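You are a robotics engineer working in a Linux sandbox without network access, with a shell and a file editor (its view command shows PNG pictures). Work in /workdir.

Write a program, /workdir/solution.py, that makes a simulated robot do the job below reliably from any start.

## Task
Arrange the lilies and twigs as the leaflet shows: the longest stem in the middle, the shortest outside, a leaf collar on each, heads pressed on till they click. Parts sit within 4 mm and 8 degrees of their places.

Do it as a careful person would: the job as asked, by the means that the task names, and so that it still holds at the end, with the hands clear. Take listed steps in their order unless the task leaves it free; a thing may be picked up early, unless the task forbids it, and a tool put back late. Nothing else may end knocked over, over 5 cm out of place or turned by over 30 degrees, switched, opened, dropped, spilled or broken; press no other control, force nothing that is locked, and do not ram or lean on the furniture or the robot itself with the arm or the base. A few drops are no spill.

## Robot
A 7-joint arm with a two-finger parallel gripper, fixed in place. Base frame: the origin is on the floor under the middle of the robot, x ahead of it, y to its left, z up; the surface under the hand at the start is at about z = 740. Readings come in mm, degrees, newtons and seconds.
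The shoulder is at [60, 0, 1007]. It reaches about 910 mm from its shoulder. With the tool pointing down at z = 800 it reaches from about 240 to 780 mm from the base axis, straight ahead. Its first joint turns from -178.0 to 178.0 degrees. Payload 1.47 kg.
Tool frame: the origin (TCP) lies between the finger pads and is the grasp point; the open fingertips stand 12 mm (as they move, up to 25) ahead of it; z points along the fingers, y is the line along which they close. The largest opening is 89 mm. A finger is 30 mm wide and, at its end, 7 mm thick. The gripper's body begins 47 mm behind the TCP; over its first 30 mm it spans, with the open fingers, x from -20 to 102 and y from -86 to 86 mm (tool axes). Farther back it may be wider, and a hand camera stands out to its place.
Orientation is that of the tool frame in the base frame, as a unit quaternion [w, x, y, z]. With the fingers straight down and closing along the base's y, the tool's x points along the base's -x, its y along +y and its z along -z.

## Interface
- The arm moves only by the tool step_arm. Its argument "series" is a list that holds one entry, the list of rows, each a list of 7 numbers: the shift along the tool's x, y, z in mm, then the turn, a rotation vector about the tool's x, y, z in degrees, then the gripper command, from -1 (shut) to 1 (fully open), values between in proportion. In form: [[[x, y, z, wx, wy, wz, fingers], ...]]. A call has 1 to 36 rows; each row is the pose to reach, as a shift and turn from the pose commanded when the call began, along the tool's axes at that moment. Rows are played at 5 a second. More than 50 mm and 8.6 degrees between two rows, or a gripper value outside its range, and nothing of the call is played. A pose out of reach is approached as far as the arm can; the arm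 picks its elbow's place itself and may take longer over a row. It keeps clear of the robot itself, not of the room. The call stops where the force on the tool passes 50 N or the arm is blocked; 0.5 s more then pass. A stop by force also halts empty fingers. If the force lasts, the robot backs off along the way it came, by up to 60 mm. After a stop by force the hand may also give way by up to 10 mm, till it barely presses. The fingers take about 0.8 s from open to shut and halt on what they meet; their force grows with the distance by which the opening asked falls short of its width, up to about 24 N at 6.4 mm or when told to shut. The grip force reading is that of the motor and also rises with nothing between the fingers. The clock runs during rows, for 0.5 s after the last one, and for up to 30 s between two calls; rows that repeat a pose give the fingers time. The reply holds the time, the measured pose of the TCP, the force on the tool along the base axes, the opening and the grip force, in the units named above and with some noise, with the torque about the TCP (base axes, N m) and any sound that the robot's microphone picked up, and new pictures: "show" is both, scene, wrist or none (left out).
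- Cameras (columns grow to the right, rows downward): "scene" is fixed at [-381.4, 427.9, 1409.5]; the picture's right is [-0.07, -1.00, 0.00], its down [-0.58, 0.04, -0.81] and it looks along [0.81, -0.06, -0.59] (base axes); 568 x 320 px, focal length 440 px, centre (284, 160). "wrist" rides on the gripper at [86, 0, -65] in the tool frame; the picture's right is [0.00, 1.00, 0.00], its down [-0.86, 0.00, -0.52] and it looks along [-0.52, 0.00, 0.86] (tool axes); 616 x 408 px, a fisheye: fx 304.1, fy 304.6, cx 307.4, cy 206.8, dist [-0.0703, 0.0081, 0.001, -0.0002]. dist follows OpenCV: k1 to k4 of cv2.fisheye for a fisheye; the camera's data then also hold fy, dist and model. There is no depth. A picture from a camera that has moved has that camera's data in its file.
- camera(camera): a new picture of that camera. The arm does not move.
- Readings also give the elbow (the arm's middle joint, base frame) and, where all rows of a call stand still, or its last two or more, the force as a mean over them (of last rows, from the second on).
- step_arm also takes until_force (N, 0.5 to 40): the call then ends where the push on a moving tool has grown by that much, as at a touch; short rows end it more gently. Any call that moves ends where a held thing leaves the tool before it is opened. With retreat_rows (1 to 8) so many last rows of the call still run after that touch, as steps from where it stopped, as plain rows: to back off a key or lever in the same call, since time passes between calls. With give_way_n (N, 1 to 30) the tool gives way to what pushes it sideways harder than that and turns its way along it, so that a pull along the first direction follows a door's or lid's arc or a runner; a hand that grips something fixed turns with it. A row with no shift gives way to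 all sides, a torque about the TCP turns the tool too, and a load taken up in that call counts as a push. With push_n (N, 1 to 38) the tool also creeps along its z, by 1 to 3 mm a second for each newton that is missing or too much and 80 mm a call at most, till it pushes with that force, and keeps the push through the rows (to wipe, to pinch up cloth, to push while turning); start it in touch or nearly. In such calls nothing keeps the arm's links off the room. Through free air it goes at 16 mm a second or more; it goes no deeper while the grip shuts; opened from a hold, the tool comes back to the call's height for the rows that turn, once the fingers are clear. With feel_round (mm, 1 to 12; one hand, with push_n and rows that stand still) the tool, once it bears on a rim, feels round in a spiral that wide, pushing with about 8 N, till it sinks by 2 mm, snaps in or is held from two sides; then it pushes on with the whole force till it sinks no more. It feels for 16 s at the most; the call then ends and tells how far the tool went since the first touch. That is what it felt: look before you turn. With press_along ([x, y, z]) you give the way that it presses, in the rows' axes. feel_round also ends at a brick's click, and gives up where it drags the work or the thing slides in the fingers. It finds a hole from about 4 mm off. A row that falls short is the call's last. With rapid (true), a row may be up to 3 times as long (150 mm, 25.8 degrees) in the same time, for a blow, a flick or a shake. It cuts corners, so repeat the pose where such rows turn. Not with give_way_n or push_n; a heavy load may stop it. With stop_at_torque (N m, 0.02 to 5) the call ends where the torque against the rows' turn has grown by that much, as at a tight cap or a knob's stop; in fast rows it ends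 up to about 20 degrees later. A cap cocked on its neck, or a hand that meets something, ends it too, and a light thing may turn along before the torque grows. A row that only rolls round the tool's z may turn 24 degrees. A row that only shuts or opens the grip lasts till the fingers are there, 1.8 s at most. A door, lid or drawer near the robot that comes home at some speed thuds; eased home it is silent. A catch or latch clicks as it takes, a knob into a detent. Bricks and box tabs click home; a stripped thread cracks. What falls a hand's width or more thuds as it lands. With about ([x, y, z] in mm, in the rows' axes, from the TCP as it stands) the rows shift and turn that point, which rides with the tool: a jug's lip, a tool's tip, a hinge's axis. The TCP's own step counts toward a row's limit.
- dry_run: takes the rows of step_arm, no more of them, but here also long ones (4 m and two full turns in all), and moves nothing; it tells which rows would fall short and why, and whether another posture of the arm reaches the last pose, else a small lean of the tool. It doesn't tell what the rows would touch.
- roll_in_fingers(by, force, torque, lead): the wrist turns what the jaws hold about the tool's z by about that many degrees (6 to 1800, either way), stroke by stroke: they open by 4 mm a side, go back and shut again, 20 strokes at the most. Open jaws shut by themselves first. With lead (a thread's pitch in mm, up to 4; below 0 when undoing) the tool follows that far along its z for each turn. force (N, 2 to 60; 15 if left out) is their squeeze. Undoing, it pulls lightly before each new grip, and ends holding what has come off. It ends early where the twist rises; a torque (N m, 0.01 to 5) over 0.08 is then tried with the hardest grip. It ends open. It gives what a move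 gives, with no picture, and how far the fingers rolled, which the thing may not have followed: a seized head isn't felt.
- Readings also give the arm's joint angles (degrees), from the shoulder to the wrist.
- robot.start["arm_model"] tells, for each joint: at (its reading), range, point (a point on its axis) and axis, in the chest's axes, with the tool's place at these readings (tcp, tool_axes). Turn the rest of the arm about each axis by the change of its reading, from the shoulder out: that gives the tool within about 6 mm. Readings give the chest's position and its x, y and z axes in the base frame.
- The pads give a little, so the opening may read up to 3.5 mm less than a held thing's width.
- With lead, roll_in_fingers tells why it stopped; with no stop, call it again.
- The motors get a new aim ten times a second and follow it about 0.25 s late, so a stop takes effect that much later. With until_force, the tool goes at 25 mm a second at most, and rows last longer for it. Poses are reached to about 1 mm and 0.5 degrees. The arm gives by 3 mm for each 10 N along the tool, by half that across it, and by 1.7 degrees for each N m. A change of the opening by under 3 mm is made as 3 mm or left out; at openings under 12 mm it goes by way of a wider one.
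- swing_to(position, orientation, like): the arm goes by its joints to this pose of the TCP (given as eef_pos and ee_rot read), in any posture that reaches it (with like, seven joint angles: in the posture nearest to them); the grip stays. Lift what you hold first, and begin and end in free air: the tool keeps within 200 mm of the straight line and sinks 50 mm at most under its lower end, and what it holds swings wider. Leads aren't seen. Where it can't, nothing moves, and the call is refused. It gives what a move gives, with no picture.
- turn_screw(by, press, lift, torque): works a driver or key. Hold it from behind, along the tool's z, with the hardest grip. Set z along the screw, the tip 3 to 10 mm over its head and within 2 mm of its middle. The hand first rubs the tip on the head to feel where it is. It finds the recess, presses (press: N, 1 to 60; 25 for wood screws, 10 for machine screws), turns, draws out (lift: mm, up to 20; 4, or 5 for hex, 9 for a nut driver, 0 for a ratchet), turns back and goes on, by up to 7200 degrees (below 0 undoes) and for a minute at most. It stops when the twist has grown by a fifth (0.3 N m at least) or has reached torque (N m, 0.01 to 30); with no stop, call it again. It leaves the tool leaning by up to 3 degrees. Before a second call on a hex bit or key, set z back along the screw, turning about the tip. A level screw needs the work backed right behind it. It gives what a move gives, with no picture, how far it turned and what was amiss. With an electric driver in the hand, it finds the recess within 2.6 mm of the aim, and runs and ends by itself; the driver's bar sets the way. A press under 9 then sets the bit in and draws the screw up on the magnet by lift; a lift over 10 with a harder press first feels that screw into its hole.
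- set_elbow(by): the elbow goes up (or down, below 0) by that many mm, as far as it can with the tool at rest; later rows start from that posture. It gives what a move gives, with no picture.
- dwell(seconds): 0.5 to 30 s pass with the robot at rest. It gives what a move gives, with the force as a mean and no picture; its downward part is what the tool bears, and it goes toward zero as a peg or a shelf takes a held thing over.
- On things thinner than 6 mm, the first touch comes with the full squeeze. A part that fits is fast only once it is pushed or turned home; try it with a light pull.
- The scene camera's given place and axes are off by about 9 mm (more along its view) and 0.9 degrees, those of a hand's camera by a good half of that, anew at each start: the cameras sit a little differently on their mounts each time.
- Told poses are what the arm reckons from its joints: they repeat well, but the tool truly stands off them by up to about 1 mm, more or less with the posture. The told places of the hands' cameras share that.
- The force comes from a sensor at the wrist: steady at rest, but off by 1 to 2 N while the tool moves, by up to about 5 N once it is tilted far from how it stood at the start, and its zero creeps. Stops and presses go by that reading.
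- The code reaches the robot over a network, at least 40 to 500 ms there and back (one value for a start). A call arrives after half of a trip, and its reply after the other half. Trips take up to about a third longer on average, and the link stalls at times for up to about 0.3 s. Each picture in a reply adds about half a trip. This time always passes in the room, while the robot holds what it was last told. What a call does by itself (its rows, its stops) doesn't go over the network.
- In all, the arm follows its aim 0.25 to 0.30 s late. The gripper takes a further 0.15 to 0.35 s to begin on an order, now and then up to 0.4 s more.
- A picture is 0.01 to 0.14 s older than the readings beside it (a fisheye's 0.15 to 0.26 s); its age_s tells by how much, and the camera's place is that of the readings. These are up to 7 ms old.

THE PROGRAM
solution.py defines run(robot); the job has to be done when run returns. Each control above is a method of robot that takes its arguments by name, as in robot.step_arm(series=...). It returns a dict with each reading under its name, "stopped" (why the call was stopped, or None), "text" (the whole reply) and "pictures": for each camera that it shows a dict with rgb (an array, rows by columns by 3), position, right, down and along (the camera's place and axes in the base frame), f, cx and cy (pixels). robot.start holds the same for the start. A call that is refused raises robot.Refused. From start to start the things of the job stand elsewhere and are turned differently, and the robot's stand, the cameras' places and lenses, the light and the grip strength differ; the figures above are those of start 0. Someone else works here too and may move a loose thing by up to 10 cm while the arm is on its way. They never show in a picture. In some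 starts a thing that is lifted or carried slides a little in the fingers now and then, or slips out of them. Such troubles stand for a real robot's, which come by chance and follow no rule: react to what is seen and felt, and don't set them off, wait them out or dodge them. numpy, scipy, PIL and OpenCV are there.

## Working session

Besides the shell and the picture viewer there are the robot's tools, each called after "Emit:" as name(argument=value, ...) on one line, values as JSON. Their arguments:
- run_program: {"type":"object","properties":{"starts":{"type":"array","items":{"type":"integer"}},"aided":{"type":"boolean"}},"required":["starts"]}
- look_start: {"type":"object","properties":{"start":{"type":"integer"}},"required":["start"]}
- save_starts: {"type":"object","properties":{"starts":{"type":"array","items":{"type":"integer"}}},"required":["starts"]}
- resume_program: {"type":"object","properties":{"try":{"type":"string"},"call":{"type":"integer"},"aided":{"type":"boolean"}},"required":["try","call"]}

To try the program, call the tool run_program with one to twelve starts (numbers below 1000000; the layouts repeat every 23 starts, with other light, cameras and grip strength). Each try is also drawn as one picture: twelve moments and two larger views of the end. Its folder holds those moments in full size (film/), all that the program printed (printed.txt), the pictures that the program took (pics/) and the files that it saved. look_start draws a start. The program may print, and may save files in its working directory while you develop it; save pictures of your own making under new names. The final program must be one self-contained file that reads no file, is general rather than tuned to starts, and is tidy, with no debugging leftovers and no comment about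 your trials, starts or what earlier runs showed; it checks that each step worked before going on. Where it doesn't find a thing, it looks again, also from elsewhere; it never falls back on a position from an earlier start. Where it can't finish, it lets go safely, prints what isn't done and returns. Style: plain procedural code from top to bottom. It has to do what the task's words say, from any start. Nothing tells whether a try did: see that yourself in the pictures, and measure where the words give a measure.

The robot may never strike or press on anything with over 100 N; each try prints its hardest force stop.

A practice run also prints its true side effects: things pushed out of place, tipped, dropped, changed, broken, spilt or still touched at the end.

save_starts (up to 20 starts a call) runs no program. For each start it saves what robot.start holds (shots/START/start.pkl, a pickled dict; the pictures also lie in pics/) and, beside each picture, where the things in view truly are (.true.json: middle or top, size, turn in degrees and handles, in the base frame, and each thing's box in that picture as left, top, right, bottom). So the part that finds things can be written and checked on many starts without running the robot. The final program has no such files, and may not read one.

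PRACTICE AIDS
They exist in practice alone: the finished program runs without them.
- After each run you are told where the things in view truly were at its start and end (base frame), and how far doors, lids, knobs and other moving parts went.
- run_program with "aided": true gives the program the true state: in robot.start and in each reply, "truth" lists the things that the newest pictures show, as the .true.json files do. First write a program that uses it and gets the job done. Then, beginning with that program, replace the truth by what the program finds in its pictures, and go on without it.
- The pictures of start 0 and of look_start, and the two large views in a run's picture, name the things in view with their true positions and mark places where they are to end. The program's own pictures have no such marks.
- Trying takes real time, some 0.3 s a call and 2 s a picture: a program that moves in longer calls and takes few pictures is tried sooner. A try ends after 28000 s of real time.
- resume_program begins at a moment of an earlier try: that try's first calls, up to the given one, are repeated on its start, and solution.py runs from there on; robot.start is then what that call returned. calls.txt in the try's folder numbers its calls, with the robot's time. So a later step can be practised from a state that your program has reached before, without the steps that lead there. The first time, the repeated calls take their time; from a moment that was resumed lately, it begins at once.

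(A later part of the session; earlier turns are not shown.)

View /workdir/v/sf.png

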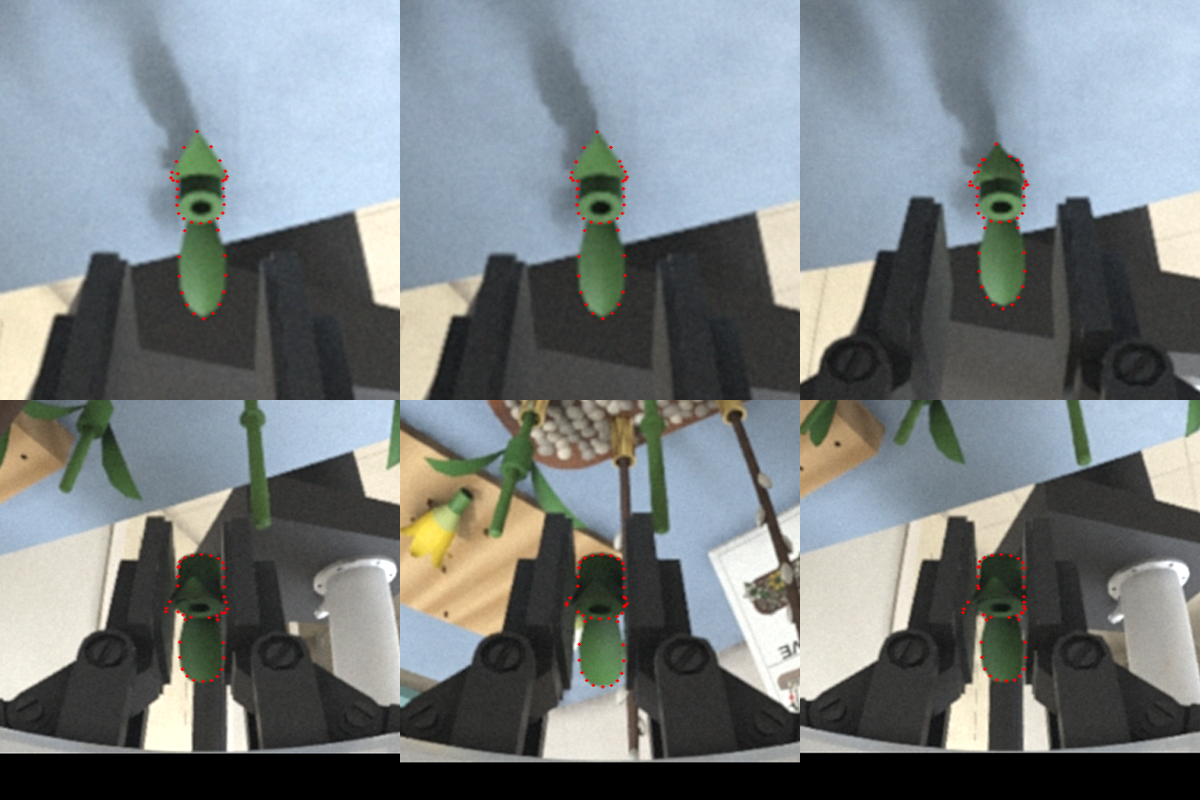

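```bash
cd /workdir; ls; wc -l src/*; cat src/p1*.py src/p2*.py
```

```text
build.py
dev
lg
mont.py
pics
runs
shots
sm
solution.py
src
src_v1
start0
tab.py
v
  273 src/p1.py
  280 src/p2.py
  214 src/p3.py
  281 src/p4.py
  349 src/p5.py
  250 src/p6.py
  502 src/p7.py
 2149 total
"""Arranges silk lilies and willow twigs in their stand, in the order of the leaflet.

Lengths are in mm and angles in degrees. A pose is a 4 x 4 matrix, in the base frame unless
said otherwise. A part's origin is the middle of its foot and its z runs along its axis.
"""
from contextlib import suppress
from functools import cache

import cv2
import numpy as np
from numpy.linalg import inv, norm
from scipy.optimize import least_squares
from scipy.spatial import cKDTree
from scipy.spatial.transform import Rotation


class Record:
    """A bundle of named values."""

    def __init__(self, **values):
        vars(self).update(values)


class Trouble(Exception):
    """A step did not work out and has to be begun again from a fresh look."""


S = Record()    # what is known of the robot and the table; filled in by run()


# ---------------------------------------------------------------- geometry

UP = np.array([0.0, 0.0, 1.0])


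def unit(v):
    return v / (norm(v, axis=-1, keepdims=True) + 1e-9)


def vectors(x, y, z):
    return np.stack(np.broadcast_arrays(x, y, z), -1).astype(float)


def pose_of(position, axes=np.eye(3)):
    position, axes = np.asarray(position, float), np.asarray(axes, float)
    pose = np.zeros(np.broadcast_shapes(position.shape[:-1], axes.shape[:-2]) + (4, 4))
    pose[..., :3, :3], pose[..., :3, 3], pose[..., 3, 3] = axes, position, 1
    return pose


def shift(x=0, y=0, z=0):
    return pose_of(vectors(x, y, z))


def turn(x=0, y=0, z=0):
    """The rotation by this rotation vector."""
    vector = vectors(x, y, z)
    axes = Rotation.from_rotvec(vector.reshape(-1, 3), degrees=True).as_matrix()
    return pose_of(np.zeros(3), axes.reshape(vector.shape[:-1] + (3, 3)))


def hand_axes(heading, tilt):
    """The tool pointing down, its camera toward the heading, its fingers leaning that way by tilt."""
    return turn(z=heading) @ turn(y=np.negative(tilt)) @ turn(x=180)


def rotation_vector(pose):
    return Rotation.from_matrix(pose[..., :3, :3]).as_rotvec(degrees=True)


def apply(pose, points):
    """Points (n, 3) carried by one pose or by a stack of poses."""
    return np.asarray(points) @ np.swapaxes(pose[..., :3, :3], -1, -2) + pose[..., None, :3, 3]


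def point_of(pose, x=0, y=0, z=0):
    return pose[..., :3, :3] @ np.array([x, y, z], float) + pose[..., :3, 3]


def between(a, b, shares):
    """Poses on the straight way from a to b."""
    way = inv(a) @ b
    shares = np.asarray(shares, float)[:, None]
    return a @ pose_of(shares * way[:3, 3]) @ turn(*(shares * rotation_vector(way)).T)


def apart(a, b):
    """The distance and the angle between two poses."""
    way = inv(a) @ b
    return norm(way[..., :3, 3], axis=-1), norm(rotation_vector(way), axis=-1)


def bearing(v):
    return np.degrees(np.arctan2(v[..., 1], v[..., 0]))


def cos(angle):
    return np.cos(np.radians(angle))


def sin(angle):
    return np.sin(np.radians(angle))


def combinations(*values):
    """Every combination of the values, as one flat array for each argument."""
    return [a.ravel() for a in np.meshgrid(*values, indexing="ij")]


def ramp(value, zero, one):
    return np.clip((value - zero) / (one - zero), 0, 1)


# ---------------------------------------------------------------- the parts and the fixtures

TABLE, GREEN, PLANT, WHITE, YELLOW, BRASS, WOOD, BARK, THING, LIGHT = range(10)    # colour classes

STEM_LENGTH = {"long": 150, "medium": 125, "short": 100}
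TWIG_LENGTH = 209.5
BUD_HEIGHTS = np.array([71, 91, 107, 122, 140, 156, 172, 190, 206])
BUD_ANGLES = 137.5 * np.arange(9)
SOCKET_DEPTH, RACK_DEPTH = 27.5, 30
COLLAR_DROP = 52      # a collar rests this far under the top of its stem
HEAD_DEPTH = 12.5     # a head has clicked when the stem is this deep in it

# The sockets in the stand's frame: x and y of the mouth, then the lean toward x and toward y.
SOCKET_TABLE = [(-132, -22.3, -10, 0), (-66, -22.3, -5, 0), (0, -22.3, 0, 0), (66, -22.3, 5, 0),
                (132, -22.3, 10, 0), (-103, 30.3, -7, 7), (-35, 30.3, -3, 7), (35, 30.3, 3, 7),
                (103, 30.3, 7, 7)]
SOCKETS = [shift(x, y, 65.5) @ turn(-back, side) @ shift(z=-SOCKET_DEPTH)
           for x, y, side, back in SOCKET_TABLE]

# The fixtures' footprints (x and y from, x and y to), their heights, and the pegs of the board.
FOOTPRINTS = {"board": (-120, -140, 120, 140), "rack": (-82, -132, 82, 132),
              "stand": (-165, -52, 165, 52), "leaflet": (-210, 0, 210, 195)}
HEIGHTS = {"board": 12, "rack": 36, "stand": 42, "leaflet": 265}
PEGS = np.array([(x, y, 18) for x, ys in ((70, (-115, -57.5, 0, 57.5, 115)), (-10, (-95, 0, 95)),
                                          (-95, (-47.5, 47.5))) for y in ys])

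# The leaflet's steps: which part goes to which socket, and how it is turned there.
STEPS = [("twig", 5, 0), ("twig", 6, 0), ("twig", 7, 0), ("twig", 8, 0),
         ("long", 2, 0), ("medium", 1, 0), ("medium", 3, 0), ("short", 0, 0), ("short", 4, 0),
         ("collar", 0, 55), ("collar", 4, 125), ("collar", 1, 115), ("collar", 3, 65),
         ("collar", 2, 80),
         ("white", 0, 0), ("white", 4, 0), ("yellow", 1, 0), ("yellow", 3, 0), ("white", 2, 0)]
RODS, HEADS = ("twig", *STEM_LENGTH), ("white", "yellow")
NAMES = {"twig": "twig", **{kind: f"{kind} stem" for kind in STEM_LENGTH}, "collar": "leaf collar",
         **{kind: f"{kind} head" for kind in HEADS}}

# A shape is made of:
#   tubes: bodies of revolution (pose, h0, r0, h1, r1, colour, ends that show against others),
#   rims:  fixed edge points (points, outward directions, colour),
#   balls: spheres (x, y, z, radius) that fill it,
#   patches: convex pieces (corners, colour), for telling what hides what.


def balls_along(profile, pitch=5):
    heights, radii = np.transpose(profile)
    h = np.linspace(heights[0], heights[-1], int(np.ptp(heights) / pitch) + 2)
    return np.column_stack([0 * h, 0 * h, h, np.interp(h, heights, radii)])


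def blade(profile, angles):
    """The edges, their outward directions, the ribs and the strips of leaves round the axis.

    The profile lists radius, height and half width from the root to the tip."""
    r, h, w = np.transpose(profile)
    tip = unit(vectors(r[-1] - r[-2], 0, h[-1] - h[-2]))
    edge = np.vstack([vectors(r, w, h)[:-1], vectors(r, -w, h)[:-1], [[r[-1], 0, h[-1]]]])
    out = np.vstack([[[0, 1, 0]] * (len(r) - 1), [[0, -1, 0]] * (len(r) - 1), [tip]])
    spins = turn(z=angles)
    strips = np.stack([vectors(r, side * w, h)[k:len(r) - 1 + k] for k in (0, 1) for side in (1, -1)], 1)
    return *[apply(spins, p).reshape(-1, 3) for p in (edge, out, vectors(r, 0, h)[:-1])], [
        apply(spin, strip) for spin in spins for strip in strips]


def patches_of(tubes, strips, colour):
    angle = np.arange(0, 360, 30)
    ring = vectors(cos(angle), sin(angle), 0)
    return [(np.vstack([r0 * ring + h0 * UP, r1 * ring + h1 * UP]), shade)
            for _, h0, r0, h1, r1, shade, _ in tubes] + [(strip, colour) for strip in strips]


def stem_shape(length):
    bead = length - 53
    return Record(tubes=[(np.eye(4), 0, 3, length, 3, GREEN, (0, 1)),
                         (np.eye(4), bead - 2.8, 5.3, bead - 1.2, 5.3, GREEN, (0, 1))], rims=[],
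                  balls=np.vstack([balls_along([(3, 3), (length - 2, 3)]), [0, 0, bead - 2, 5.5]]),
                  middle=length / 2, band=2)


def twig_shape():
    buds = vectors(4.8 * cos(BUD_ANGLES), 4.8 * sin(BUD_ANGLES), BUD_HEIGHTS)
    return Record(tubes=[(np.eye(4), 0, 3, TWIG_LENGTH, 2.2, BARK, (0, 1))], rims=[], buds=buds,
                  balls=np.vstack([balls_along([(3, 3), (TWIG_LENGTH - 1, 2.3)]),
                                   np.column_stack([buds, np.full(9, 3.2)])]),
                  middle=TWIG_LENGTH / 2, band=2)


def collar_shape():
    leaf = [(12, 13.7, 5.2), (17, 20, 7.1), (22, 24, 7.3), (27, 27, 6.7), (32, 28.4, 5.3),
            (37, 28.8, 3.2), (41.4, 28.2, 0)]
    edge, out, rib, strips = blade(leaf, [0, 180])
    tubes, fill = [(np.eye(4), 0, 7, 15, 7, GREEN, (0, 1))], np.vstack([edge * [1, 0.7, 1], rib])
    return Record(tubes=tubes, rims=[(edge, out, GREEN)], patches=patches_of(tubes, strips, GREEN),
                  balls=np.vstack([balls_along([(6, 7), (9, 7)]),
                                   np.column_stack([fill, np.full(len(fill), 2)])]),
                  middle=12, band=2)


def head_shape(colour):
    petal = [(17, 51, 7.8), (19, 56, 8), (22.5, 60, 5.8), (27.4, 61.3, 0)]
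    edge, out, rib, strips = blade(petal, np.arange(0, 360, 60))
    tubes = [(np.eye(4), 0, 6.75, 18, 6.75, GREEN, (0,)), (np.eye(4), 18, 7.4, 30.6, 13.4, PLANT, ()),
             (np.eye(4), 30.6, 13.4, 50, 17.9, colour, ())]
    fill = np.vstack([edge, rib])
    return Record(tubes=tubes, rims=[(edge, out, colour)], patches=patches_of(tubes, strips, colour),
                  balls=np.vstack([balls_along([(5, 6.75), (17, 6.75), (31, 12.5), (46, 16.5)]),
                                   np.column_stack([fill, np.full(len(fill), 1.5)])]),
                  middle=30, band=2)


def block_shape(length, width, height, colour, corner=0):
    """A block on the table, known by its upright sides."""
    x, y = np.linspace(-1, 1, 14) * (length / 2 - corner - 4), np.linspace(-1, 1, 10) * (
        width / 2 - corner - 4)
    edge = np.vstack([vectors(x, width / 2, 0), vectors(x, -width / 2, 0),
                      vectors(length / 2, y, 0), vectors(-length / 2, y, 0)])
    out = np.repeat([[0, 1, 0], [0, -1, 0], [1, 0, 0], [-1, 0, 0]], [14, 14, 10, 10], axis=0)
    return Record(tubes=[], rims=[], sides=(edge, out, colour),
                  size=np.array([length, width, height]), middle=0, band=7)


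def sockets_shape():
    """Brass tubes, each with a bright lip round a dark hole."""
    angle = np.arange(0, 360, 30)
    ring = vectors(cos(angle), sin(angle), 0)
    lip, out = np.vstack([7 * ring, 4 * ring]) + SOCKET_DEPTH * UP, np.vstack([ring, -ring])
    return Record(tubes=[(socket, 8, 6.3, 23, 6.3, BRASS, ()) for socket in SOCKETS],
                  rims=[(apply(socket, lip), out, LIGHT) for socket in SOCKETS], middle=0, band=1.4)


def stand_shape():
    shape = block_shape(330, 105, 35, WOOD, corner=25)
    shape.tubes = [(socket, 8, 6.3, 25, 6.3, BRASS, ()) for socket in SOCKETS]
    return shape


def leaflet_shape():
    """The leaflet's origin is the middle of its front edge; its face leans back along y."""
    x, rise = np.linspace(-200, 200, 20), np.linspace(10, 250, 12)
    edge = np.vstack([vectors(x, 0, 1), vectors(210, 0.6 * rise, rise),
                      vectors(-210, 0.6 * rise, rise)])
    out = np.repeat([[0, -1, 0], [1, 0, 0], [-1, 0, 0]], [20, 12, 12], axis=0)
    return Record(tubes=[], rims=[(edge, out, THING)], middle=0, band=8)


SHAPES = {"twig": twig_shape(), "collar": collar_shape(), "white": head_shape(WHITE),
          "yellow": head_shape(YELLOW), "stand": stand_shape(), "leaflet": leaflet_shape(),
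          "sockets": sockets_shape(),
          "board": block_shape(240, 280, 12, WOOD), "rack": block_shape(165, 265, 36, WOOD),
          **{name: stem_shape(length) for name, length in STEM_LENGTH.items()}}


@cache
def sunk_shape(kind):
    """What shows of a rod whose foot is in the rack or in a socket."""
    shape, (frame, _, *rest, _) = SHAPES[kind], SHAPES[kind].tubes[0]
    return Record(**{**vars(shape), "tubes": [(frame, RACK_DEPTH + 3, *rest, (1,)), *shape.tubes[1:]]})


def shape_at(kind, pose):
    return sunk_shape(kind) if kind in RODS and pose[2, 2] > 0.9 else SHAPES[kind]


# ---------------------------------------------------------------- pictures

def chroma(rgb):
    """Log ratios of red and of blue to green, and the brightness."""
    light = cv2.GaussianBlur(rgb.astype(np.float32), (0, 0), 0.6) + 5
    red, green, blue = np.moveaxis(np.log(light), -1, 0)
    return red - green, blue - green, light.mean(-1)


def colour_cast(pictures):
    """How the camera tints white, judged by the blue table top, the bluest large thing in view."""
    u, v, light = np.hstack([np.array(chroma(picture["rgb"]))[:, :250:3, 60:-60:3].reshape(3, -1)
                             for picture in pictures])
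    u, v = u[light > 50], v[light > 50]
    top = v - u > np.percentile(v - u, 75)
    return np.median(u[top]) + 0.12, np.median(v[top]) - 0.13


def matte(rgb, core):
    """A map of pure pixels, widened by the share that the mixed pixels round them have of it."""
    weight = cv2.GaussianBlur(core ** 2, (0, 0), 1.3)[..., None] + 1e-4
    pure = cv2.GaussianBlur(rgb * core[..., None] ** 2, (0, 0), 1.3) / weight
    near = cv2.dilate(core, cv2.getStructuringElement(cv2.MORPH_ELLIPSE, (5, 5)))
    off = norm(rgb - pure, axis=-1) * (near > 0.05)
    return np.maximum(core, ramp(near, 0.2, 0.7) * ramp(off / (cv2.dilate(off, np.ones((5, 5))) + 1), 0.8, 0.1))


def colour_maps(rgb, cast):
    """For each colour class, how much each pixel belongs to it."""
    u, v, light = chroma(rgb)
    u, v, rgb = u - cast[0], v - cast[1], rgb.astype(np.float32)
    warm = u - v
    around = cv2.morphologyEx(light, cv2.MORPH_CLOSE, np.ones((27, 27)))
    maps = np.empty((10,) + u.shape, np.float32)
    maps[TABLE] = ramp(-warm, 0.05, 0.15) * ramp(u, -0.3, -0.23)
    maps[THING] = 1 - maps[TABLE]
    near_green = cv2.dilate(ramp(np.minimum(-u, -v), 0.03, 0.14), np.ones((5, 5)))
    maps[GREEN] = ramp(-1.5 * u - v, 0.12, 0.5) * near_green
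    maps[PLANT] = matte(rgb, ramp(np.minimum(0.07 - u, -0.16 - v), 0, 0.12))
    maps[WHITE] = (ramp(warm, -0.19, -0.08) * ramp(warm, 0.32, 0.17) * ramp(v, -0.3, -0.18)
                   * ramp(light / np.median(light), 0.35, 0.55))
    maps[YELLOW] = matte(rgb, ramp(-v, 0.45, 0.65) * ramp(u, -0.15, 0))
    maps[BRASS] = ramp(-v, 0.22, 0.45) * ramp(u, -0.08, 0.04)
    maps[WOOD] = ramp(warm, 0.04, 0.22) * ramp(v, -0.65, -0.5) * ramp(u, -0.05, 0.03)
    maps[BARK] = ramp(light / around, 0.85, 0.55) * ramp(u, -0.08, 0.04)
    maps[LIGHT] = ramp(light / np.median(light), 0.3, 1.6)
    return maps


def to_pixels(lens, points):
    """Pixel columns and rows of points given in the camera's frame."""
    x, y, z = np.moveaxis(np.asarray(points, np.float32), -1, 0)
    r = np.hypot(x, y) + 1e-6
    angle = np.minimum(np.arctan2(r, z), 1.5)
    k, a2 = [float(c) for c in lens["dist"]], angle * angle
    scale = angle * (1 + a2 * (k[0] + a2 * (k[1] + a2 * (k[2] + a2 * k[3])))) / r
    return (float(lens["f"]) * x * scale + float(lens["cx"]),
            float(lens["fy"]) * y * scale + float(lens["cy"]))


def to_rays(lens, pixels):
    """Directions of the fisheye's pixels in the camera's frame."""
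    flat = (pixels - [lens["cx"], lens["cy"]]) / [lens["f"], lens["fy"]]
    bent = angle = norm(flat, axis=1)
    for _ in range(10):
        angle = bent / np.polyval([*lens["dist"][::-1], 1], angle * angle)
    return np.column_stack([unit(flat) * np.sin(angle)[:, None], np.cos(angle)])


def told_eye(picture):
    axes = np.column_stack([picture["right"], picture["down"], picture["along"]])
    return pose_of(picture["position"], Rotation.from_matrix(axes).as_matrix())


def eye_of(view):
    return view.told @ S.mount


def blank_out(view, hulls):
    """The view with the convex hulls of these point sets (base frame) marked as unknown."""
    mask = np.zeros(view.maps.shape[1:], np.uint8)
    for points in hulls:
        pixels = np.stack(to_pixels(view.lens, apply(inv(eye_of(view)), points)), -1)
        cv2.fillConvexPoly(mask, cv2.convexHull(np.round(pixels).astype(np.int32)), 1)
    hidden = cv2.dilate(mask, np.ones((5, 5))) > 0
    return Record(**{**vars(view), "maps": np.where(hidden, np.float32(np.nan), view.maps)})


def hand_view(picture, gap):
    """A picture of the hand's camera, with its rim and the hand itself marked as unknown."""
    maps = colour_maps(picture["rgb"], S.cast)
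    row, column = np.indices(maps.shape[1:])
    rim = np.hypot(column - picture["cx"], row - picture["cy"]) > 0.48 * maps.shape[2]
    maps[:, rim] = maps[:, [0, -1]] = np.nan
    view = Record(lens=picture, told=told_eye(picture), maps=maps)
    view.tool = view.told @ inv(S.camera)
    low, high = hand_boxes(gap)
    return blank_out(view, [apply(view.tool, box_points(a, b))
                            for a, b in zip(low[:-CAMERA_BOXES], high[:-CAMERA_BOXES])])


def sample(view, points, colours):
    """How much the view shows these colours at points (m, n, 3) of the camera's frame."""
    count, height, width = view.maps.shape
    column, row = to_pixels(view.lens, points)
    row = np.clip(row, 0, height - 1) + np.float32(height) * np.asarray(colours, np.float32)
    stack = view.maps.reshape(count * height, width)
    return np.vstack([cv2.remap(stack, column[k:k + 30000], row[k:k + 30000], cv2.INTER_LINEAR,
                                borderValue=np.nan) for k in range(0, len(row), 30000)])


def seen_colour(views, points, colours, unseen=0.0):
    """The mean over the views, nearer ones counting more, at points (m, n, 3) of the base frame."""
    total = weight = 0
    for view in views:
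        local = apply(inv(eye_of(view)).astype(np.float32), points.astype(np.float32))
        value = sample(view, local, colours)
        near = np.where(np.isnan(value), 0, (400 / norm(local, axis=-1)) ** 3)
        total, weight = total + near * np.nan_to_num(value), weight + near
    return (total + 0.02 * unseen) / (weight + 0.02)


def calibrate(pictures):
    """How the hand's camera truly sits, from features that several of its pictures share."""
    sift, matcher = cv2.SIFT_create(contrastThreshold=0.02), cv2.BFMatcher()
    features = []
    for picture in pictures:
        keys, codes = sift.detectAndCompute(cv2.cvtColor(picture["rgb"], cv2.COLOR_RGB2GRAY), None)
        features.append((np.array([key.pt for key in keys]) - 0.25, codes))
    told, matches = np.array([told_eye(picture) for picture in pictures]), []
    for i, j in zip(*np.triu_indices(len(pictures), 1)):
        for best, second in matcher.knnMatch(features[i][1], features[j][1], k=2):
            a, b = features[i][0][best.queryIdx], features[j][0][best.trainIdx]
            if best.distance < 0.7 * second.distance and norm(a - b) > 5:
                matches.append((i, j, *a, *b))
    matches = np.array(matches)
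    first, second = matches[:, :2].astype(int).T
    rays = to_rays(pictures[0], matches[:, 2:4]), to_rays(pictures[0], matches[:, 4:])

    def misses(error):
        eyes = told @ shift(*error[:3]) @ turn(*error[3:])
        a, b = [np.einsum("nij,nj->ni", eyes[k, :3, :3], r) for k, r in zip((first, second), rays)]
        base = eyes[second, :3, 3] - eyes[first, :3, 3]
        na, nb = np.cross(base, a), np.cross(base, b)
        miss = pictures[0]["f"] * (na * b).sum(1) / np.sqrt((na ** 2 + nb ** 2).sum(1) + 1e-6)
        return np.r_[miss, error / [50, 50, 50, 5, 5, 5]]

    error = np.zeros(6)
    for scale in (3, 1, 0.3):
        error = least_squares(misses, error, loss="cauchy", f_scale=scale).x
    return shift(*error[:3]) @ turn(*error[3:])


# ---------------------------------------------------------------- fitting shapes to pictures

def tube_outline(tube, eye):
    """Points on the outline of a body of revolution seen from the eye, and their normals."""
    frame, h0, r0, h1, r1, colour, ends = tube
    x, y, z = apply(inv(frame), [eye])[0]
    reach, slope = np.hypot(x, y) + 1e-6, (r1 - r0) / (h1 - h0)
    share = np.linspace(0.06, 0.94, max(2, int(np.sqrt(h1 - h0) * 1.3)))
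    h, r = np.tile(h0 + share * (h1 - h0), 2), np.tile(r0 + share * (r1 - r0), 2)
    graze = np.degrees(np.arccos(np.clip((r + slope * (z - h)) / reach, -1, 1)))
    angle, lift = graze * np.repeat([1, -1], len(share)), np.full(len(h), -slope)
    for end in ends:
        he, re, sign = (h1, r1, 1) if end else (h0, r0, -1)
        half = np.linspace(-70, 70, 7) + (180 if (z - he) * sign > 0 else 0)
        h, r = np.r_[h, np.full(7, he)], np.r_[r, np.full(7, re)]
        angle, lift = np.r_[angle, half], np.r_[lift, sign * np.abs(cos(half))]
    angle = angle + np.degrees(np.arctan2(y, x))
    return (apply(frame, vectors(r * cos(angle), r * sin(angle), h)),
            vectors(cos(angle), sin(angle), lift) @ frame[:3, :3].T, colour)


def own_colours(shape, eye, points):
    """The colour that the shape itself shows at these points, seen from the eye; TABLE beside it."""
    sight = shape.middle * UP - eye
    across = np.linalg.svd(sight[None])[2][1:].T

    def pixels(p):
        flat = (p - eye) @ across * (sight @ sight / ((p - eye) @ sight))[:, None]
        return np.clip(np.round(3 * flat + 160), 0, 319).astype(np.int32)

    canvas = np.full((320, 320), TABLE, np.uint8)
    corners = np.split(pixels(np.vstack([patch for patch, _ in shape.patches])),
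                       np.cumsum([len(patch) for patch, _ in shape.patches]))
    for k in np.argsort(-norm([patch.mean(0) - eye for patch, _ in shape.patches], axis=1)):
        cv2.fillConvexPoly(canvas, cv2.convexHull(corners[k]), shape.patches[k][1])
    return canvas.T[tuple(pixels(points).T)]


def outline(shape, eye, band=None):
    """Pairs of points just inside and just outside the shape's outline, seen from the eye.

    Gives the inner and outer points, their colours, and which of them lie on the round body."""
    pieces = [tube_outline(tube, eye) for tube in shape.tubes]
    on_body = sum(len(piece[0]) for piece in pieces) if hasattr(shape, "balls") else 0
    pieces += shape.rims
    if hasattr(shape, "sides"):
        edge, out, colour = shape.sides
        far = ((eye - edge) * out).sum(1, keepdims=True) < 0
        pieces.append((edge + far * shape.size[2] * UP, out, colour))
    if hasattr(shape, "buds"):
        buds = shape.buds[(unit(eye - shape.buds) * unit(shape.buds * [1, 1, 0])).sum(1) > -0.1]
        for out in (UP, -UP, unit(np.cross(buds, UP)), unit(np.cross(UP, buds))):
            pieces.append((buds + out * [2.6, 2.6, 4.8], out + 0 * buds, WHITE))
    points, out = [np.vstack([piece[k] for piece in pieces]) for k in (0, 1)]
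    colours = np.concatenate([np.full(len(piece[0]), piece[2]) for piece in pieces])
    sight = unit(points - eye)
    out = unit(out - sight * (out * sight).sum(1, keepdims=True))
    fine = np.minimum(norm(points - eye, axis=1, keepdims=True) / 250, shape.band)
    bands = [band] if band else [fine, shape.band]
    offsets, points = np.vstack([out * b for b in bands]), np.vstack([points] * len(bands))
    pairs = (points - offsets, points + offsets, np.tile(colours, len(bands)),
             np.tile(np.arange(len(colours)) < on_body, len(bands)))
    if not hasattr(shape, "patches"):
        return pairs
    inside, outside = own_colours(shape, eye, np.vstack(pairs[:2])).reshape(2, -1)
    return [values[(inside == pairs[2]) & (outside == TABLE)] for values in pairs]


def contrast(shape, view, poses, unspun, about, band=None):
    """For each pose, how well the outline parts the colours, pair by pair; NaN where unseen."""
    to_eye = inv(eye_of(view))
    inner, outer, colours, on_body = outline(shape, inv(to_eye @ about)[:3, 3], band)
    result = np.empty((len(poses), len(colours)), np.float32)
    for chosen, frames in ((on_body, unspun), (~on_body, poses)):
        if chosen.any():
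            frames = (to_eye @ frames).astype(np.float32)
            a, b = [sample(view, apply(frames, p[chosen].astype(np.float32)), colours[chosen])
                    for p in (inner, outer)]
            result[:, chosen] = a - 0.85 * b
    return result


def match(shape, pose, views):
    """How well the shape shows at this pose, from 0 to 1, and the share of it that is in view."""
    values = np.concatenate([[np.nan]] + [contrast(shape, view, pose[None], pose[None], pose)[0]
                                          for view in views])
    seen = ~np.isnan(values)
    return values[seen].sum() / (seen.sum() + 1), seen.mean()


def fit(shape, pose, views, spread, rounds=16, band=None, pivot=None, trust=0.0005):
    """The pose nearby at which the shape fits the views best, by an evolving cloud of trials.

    spread gives the uncertainty along and about the pivot's x, y and z; zero holds that fixed."""
    random, spread = np.random.default_rng(0), np.array(spread, float)
    pivot = shift(z=shape.middle) if pivot is None else pivot
    mean, cover = np.zeros(6), np.eye(6)
    rank = np.log(20.5) - np.log(np.arange(1, 21))
    rank /= rank.sum()

    def poses_at(steps):
        x, y, z, a, b, c = (steps * spread).T
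        unspun = pose @ pivot @ shift(x, y, z) @ turn(a, b) @ inv(pivot)
        return unspun @ turn(z=c), unspun

    for _ in range(rounds):
        steps = mean + random.standard_normal((120, 6)) @ np.linalg.cholesky(cover).T
        steps[0] = mean
        poses, unspun = poses_at(steps)
        unspun = unspun @ turn(z=mean[5] * spread[5])
        values = np.hstack([contrast(shape, view, poses, unspun, poses[0], band) for view in views])
        usual = np.nansum(values) / (np.isfinite(values).sum() + 1)
        score = np.nansum(values - usual, 1) / (np.isfinite(values[0]).sum() + 10)
        score -= trust * (steps ** 2).sum(1)
        best = steps[np.argsort(-score)[:20]] - mean
        cover = 0.3 * cover + 0.7 * (best.T * rank) @ best + 1e-6 * np.eye(6)
        mean = mean + rank @ best
    return poses_at(mean)[0]


def best_views(views, point, count):
    """The views that show the point, the nearest first."""
    shown = [(norm(eye_of(view)[:3, 3] - point), k) for k, view in enumerate(views)
             if not np.isnan(sample(view, apply(inv(eye_of(view)), [[point]]), [TABLE])[0, 0])]
    return [views[k] for _, k in sorted(shown)[:count]]
```

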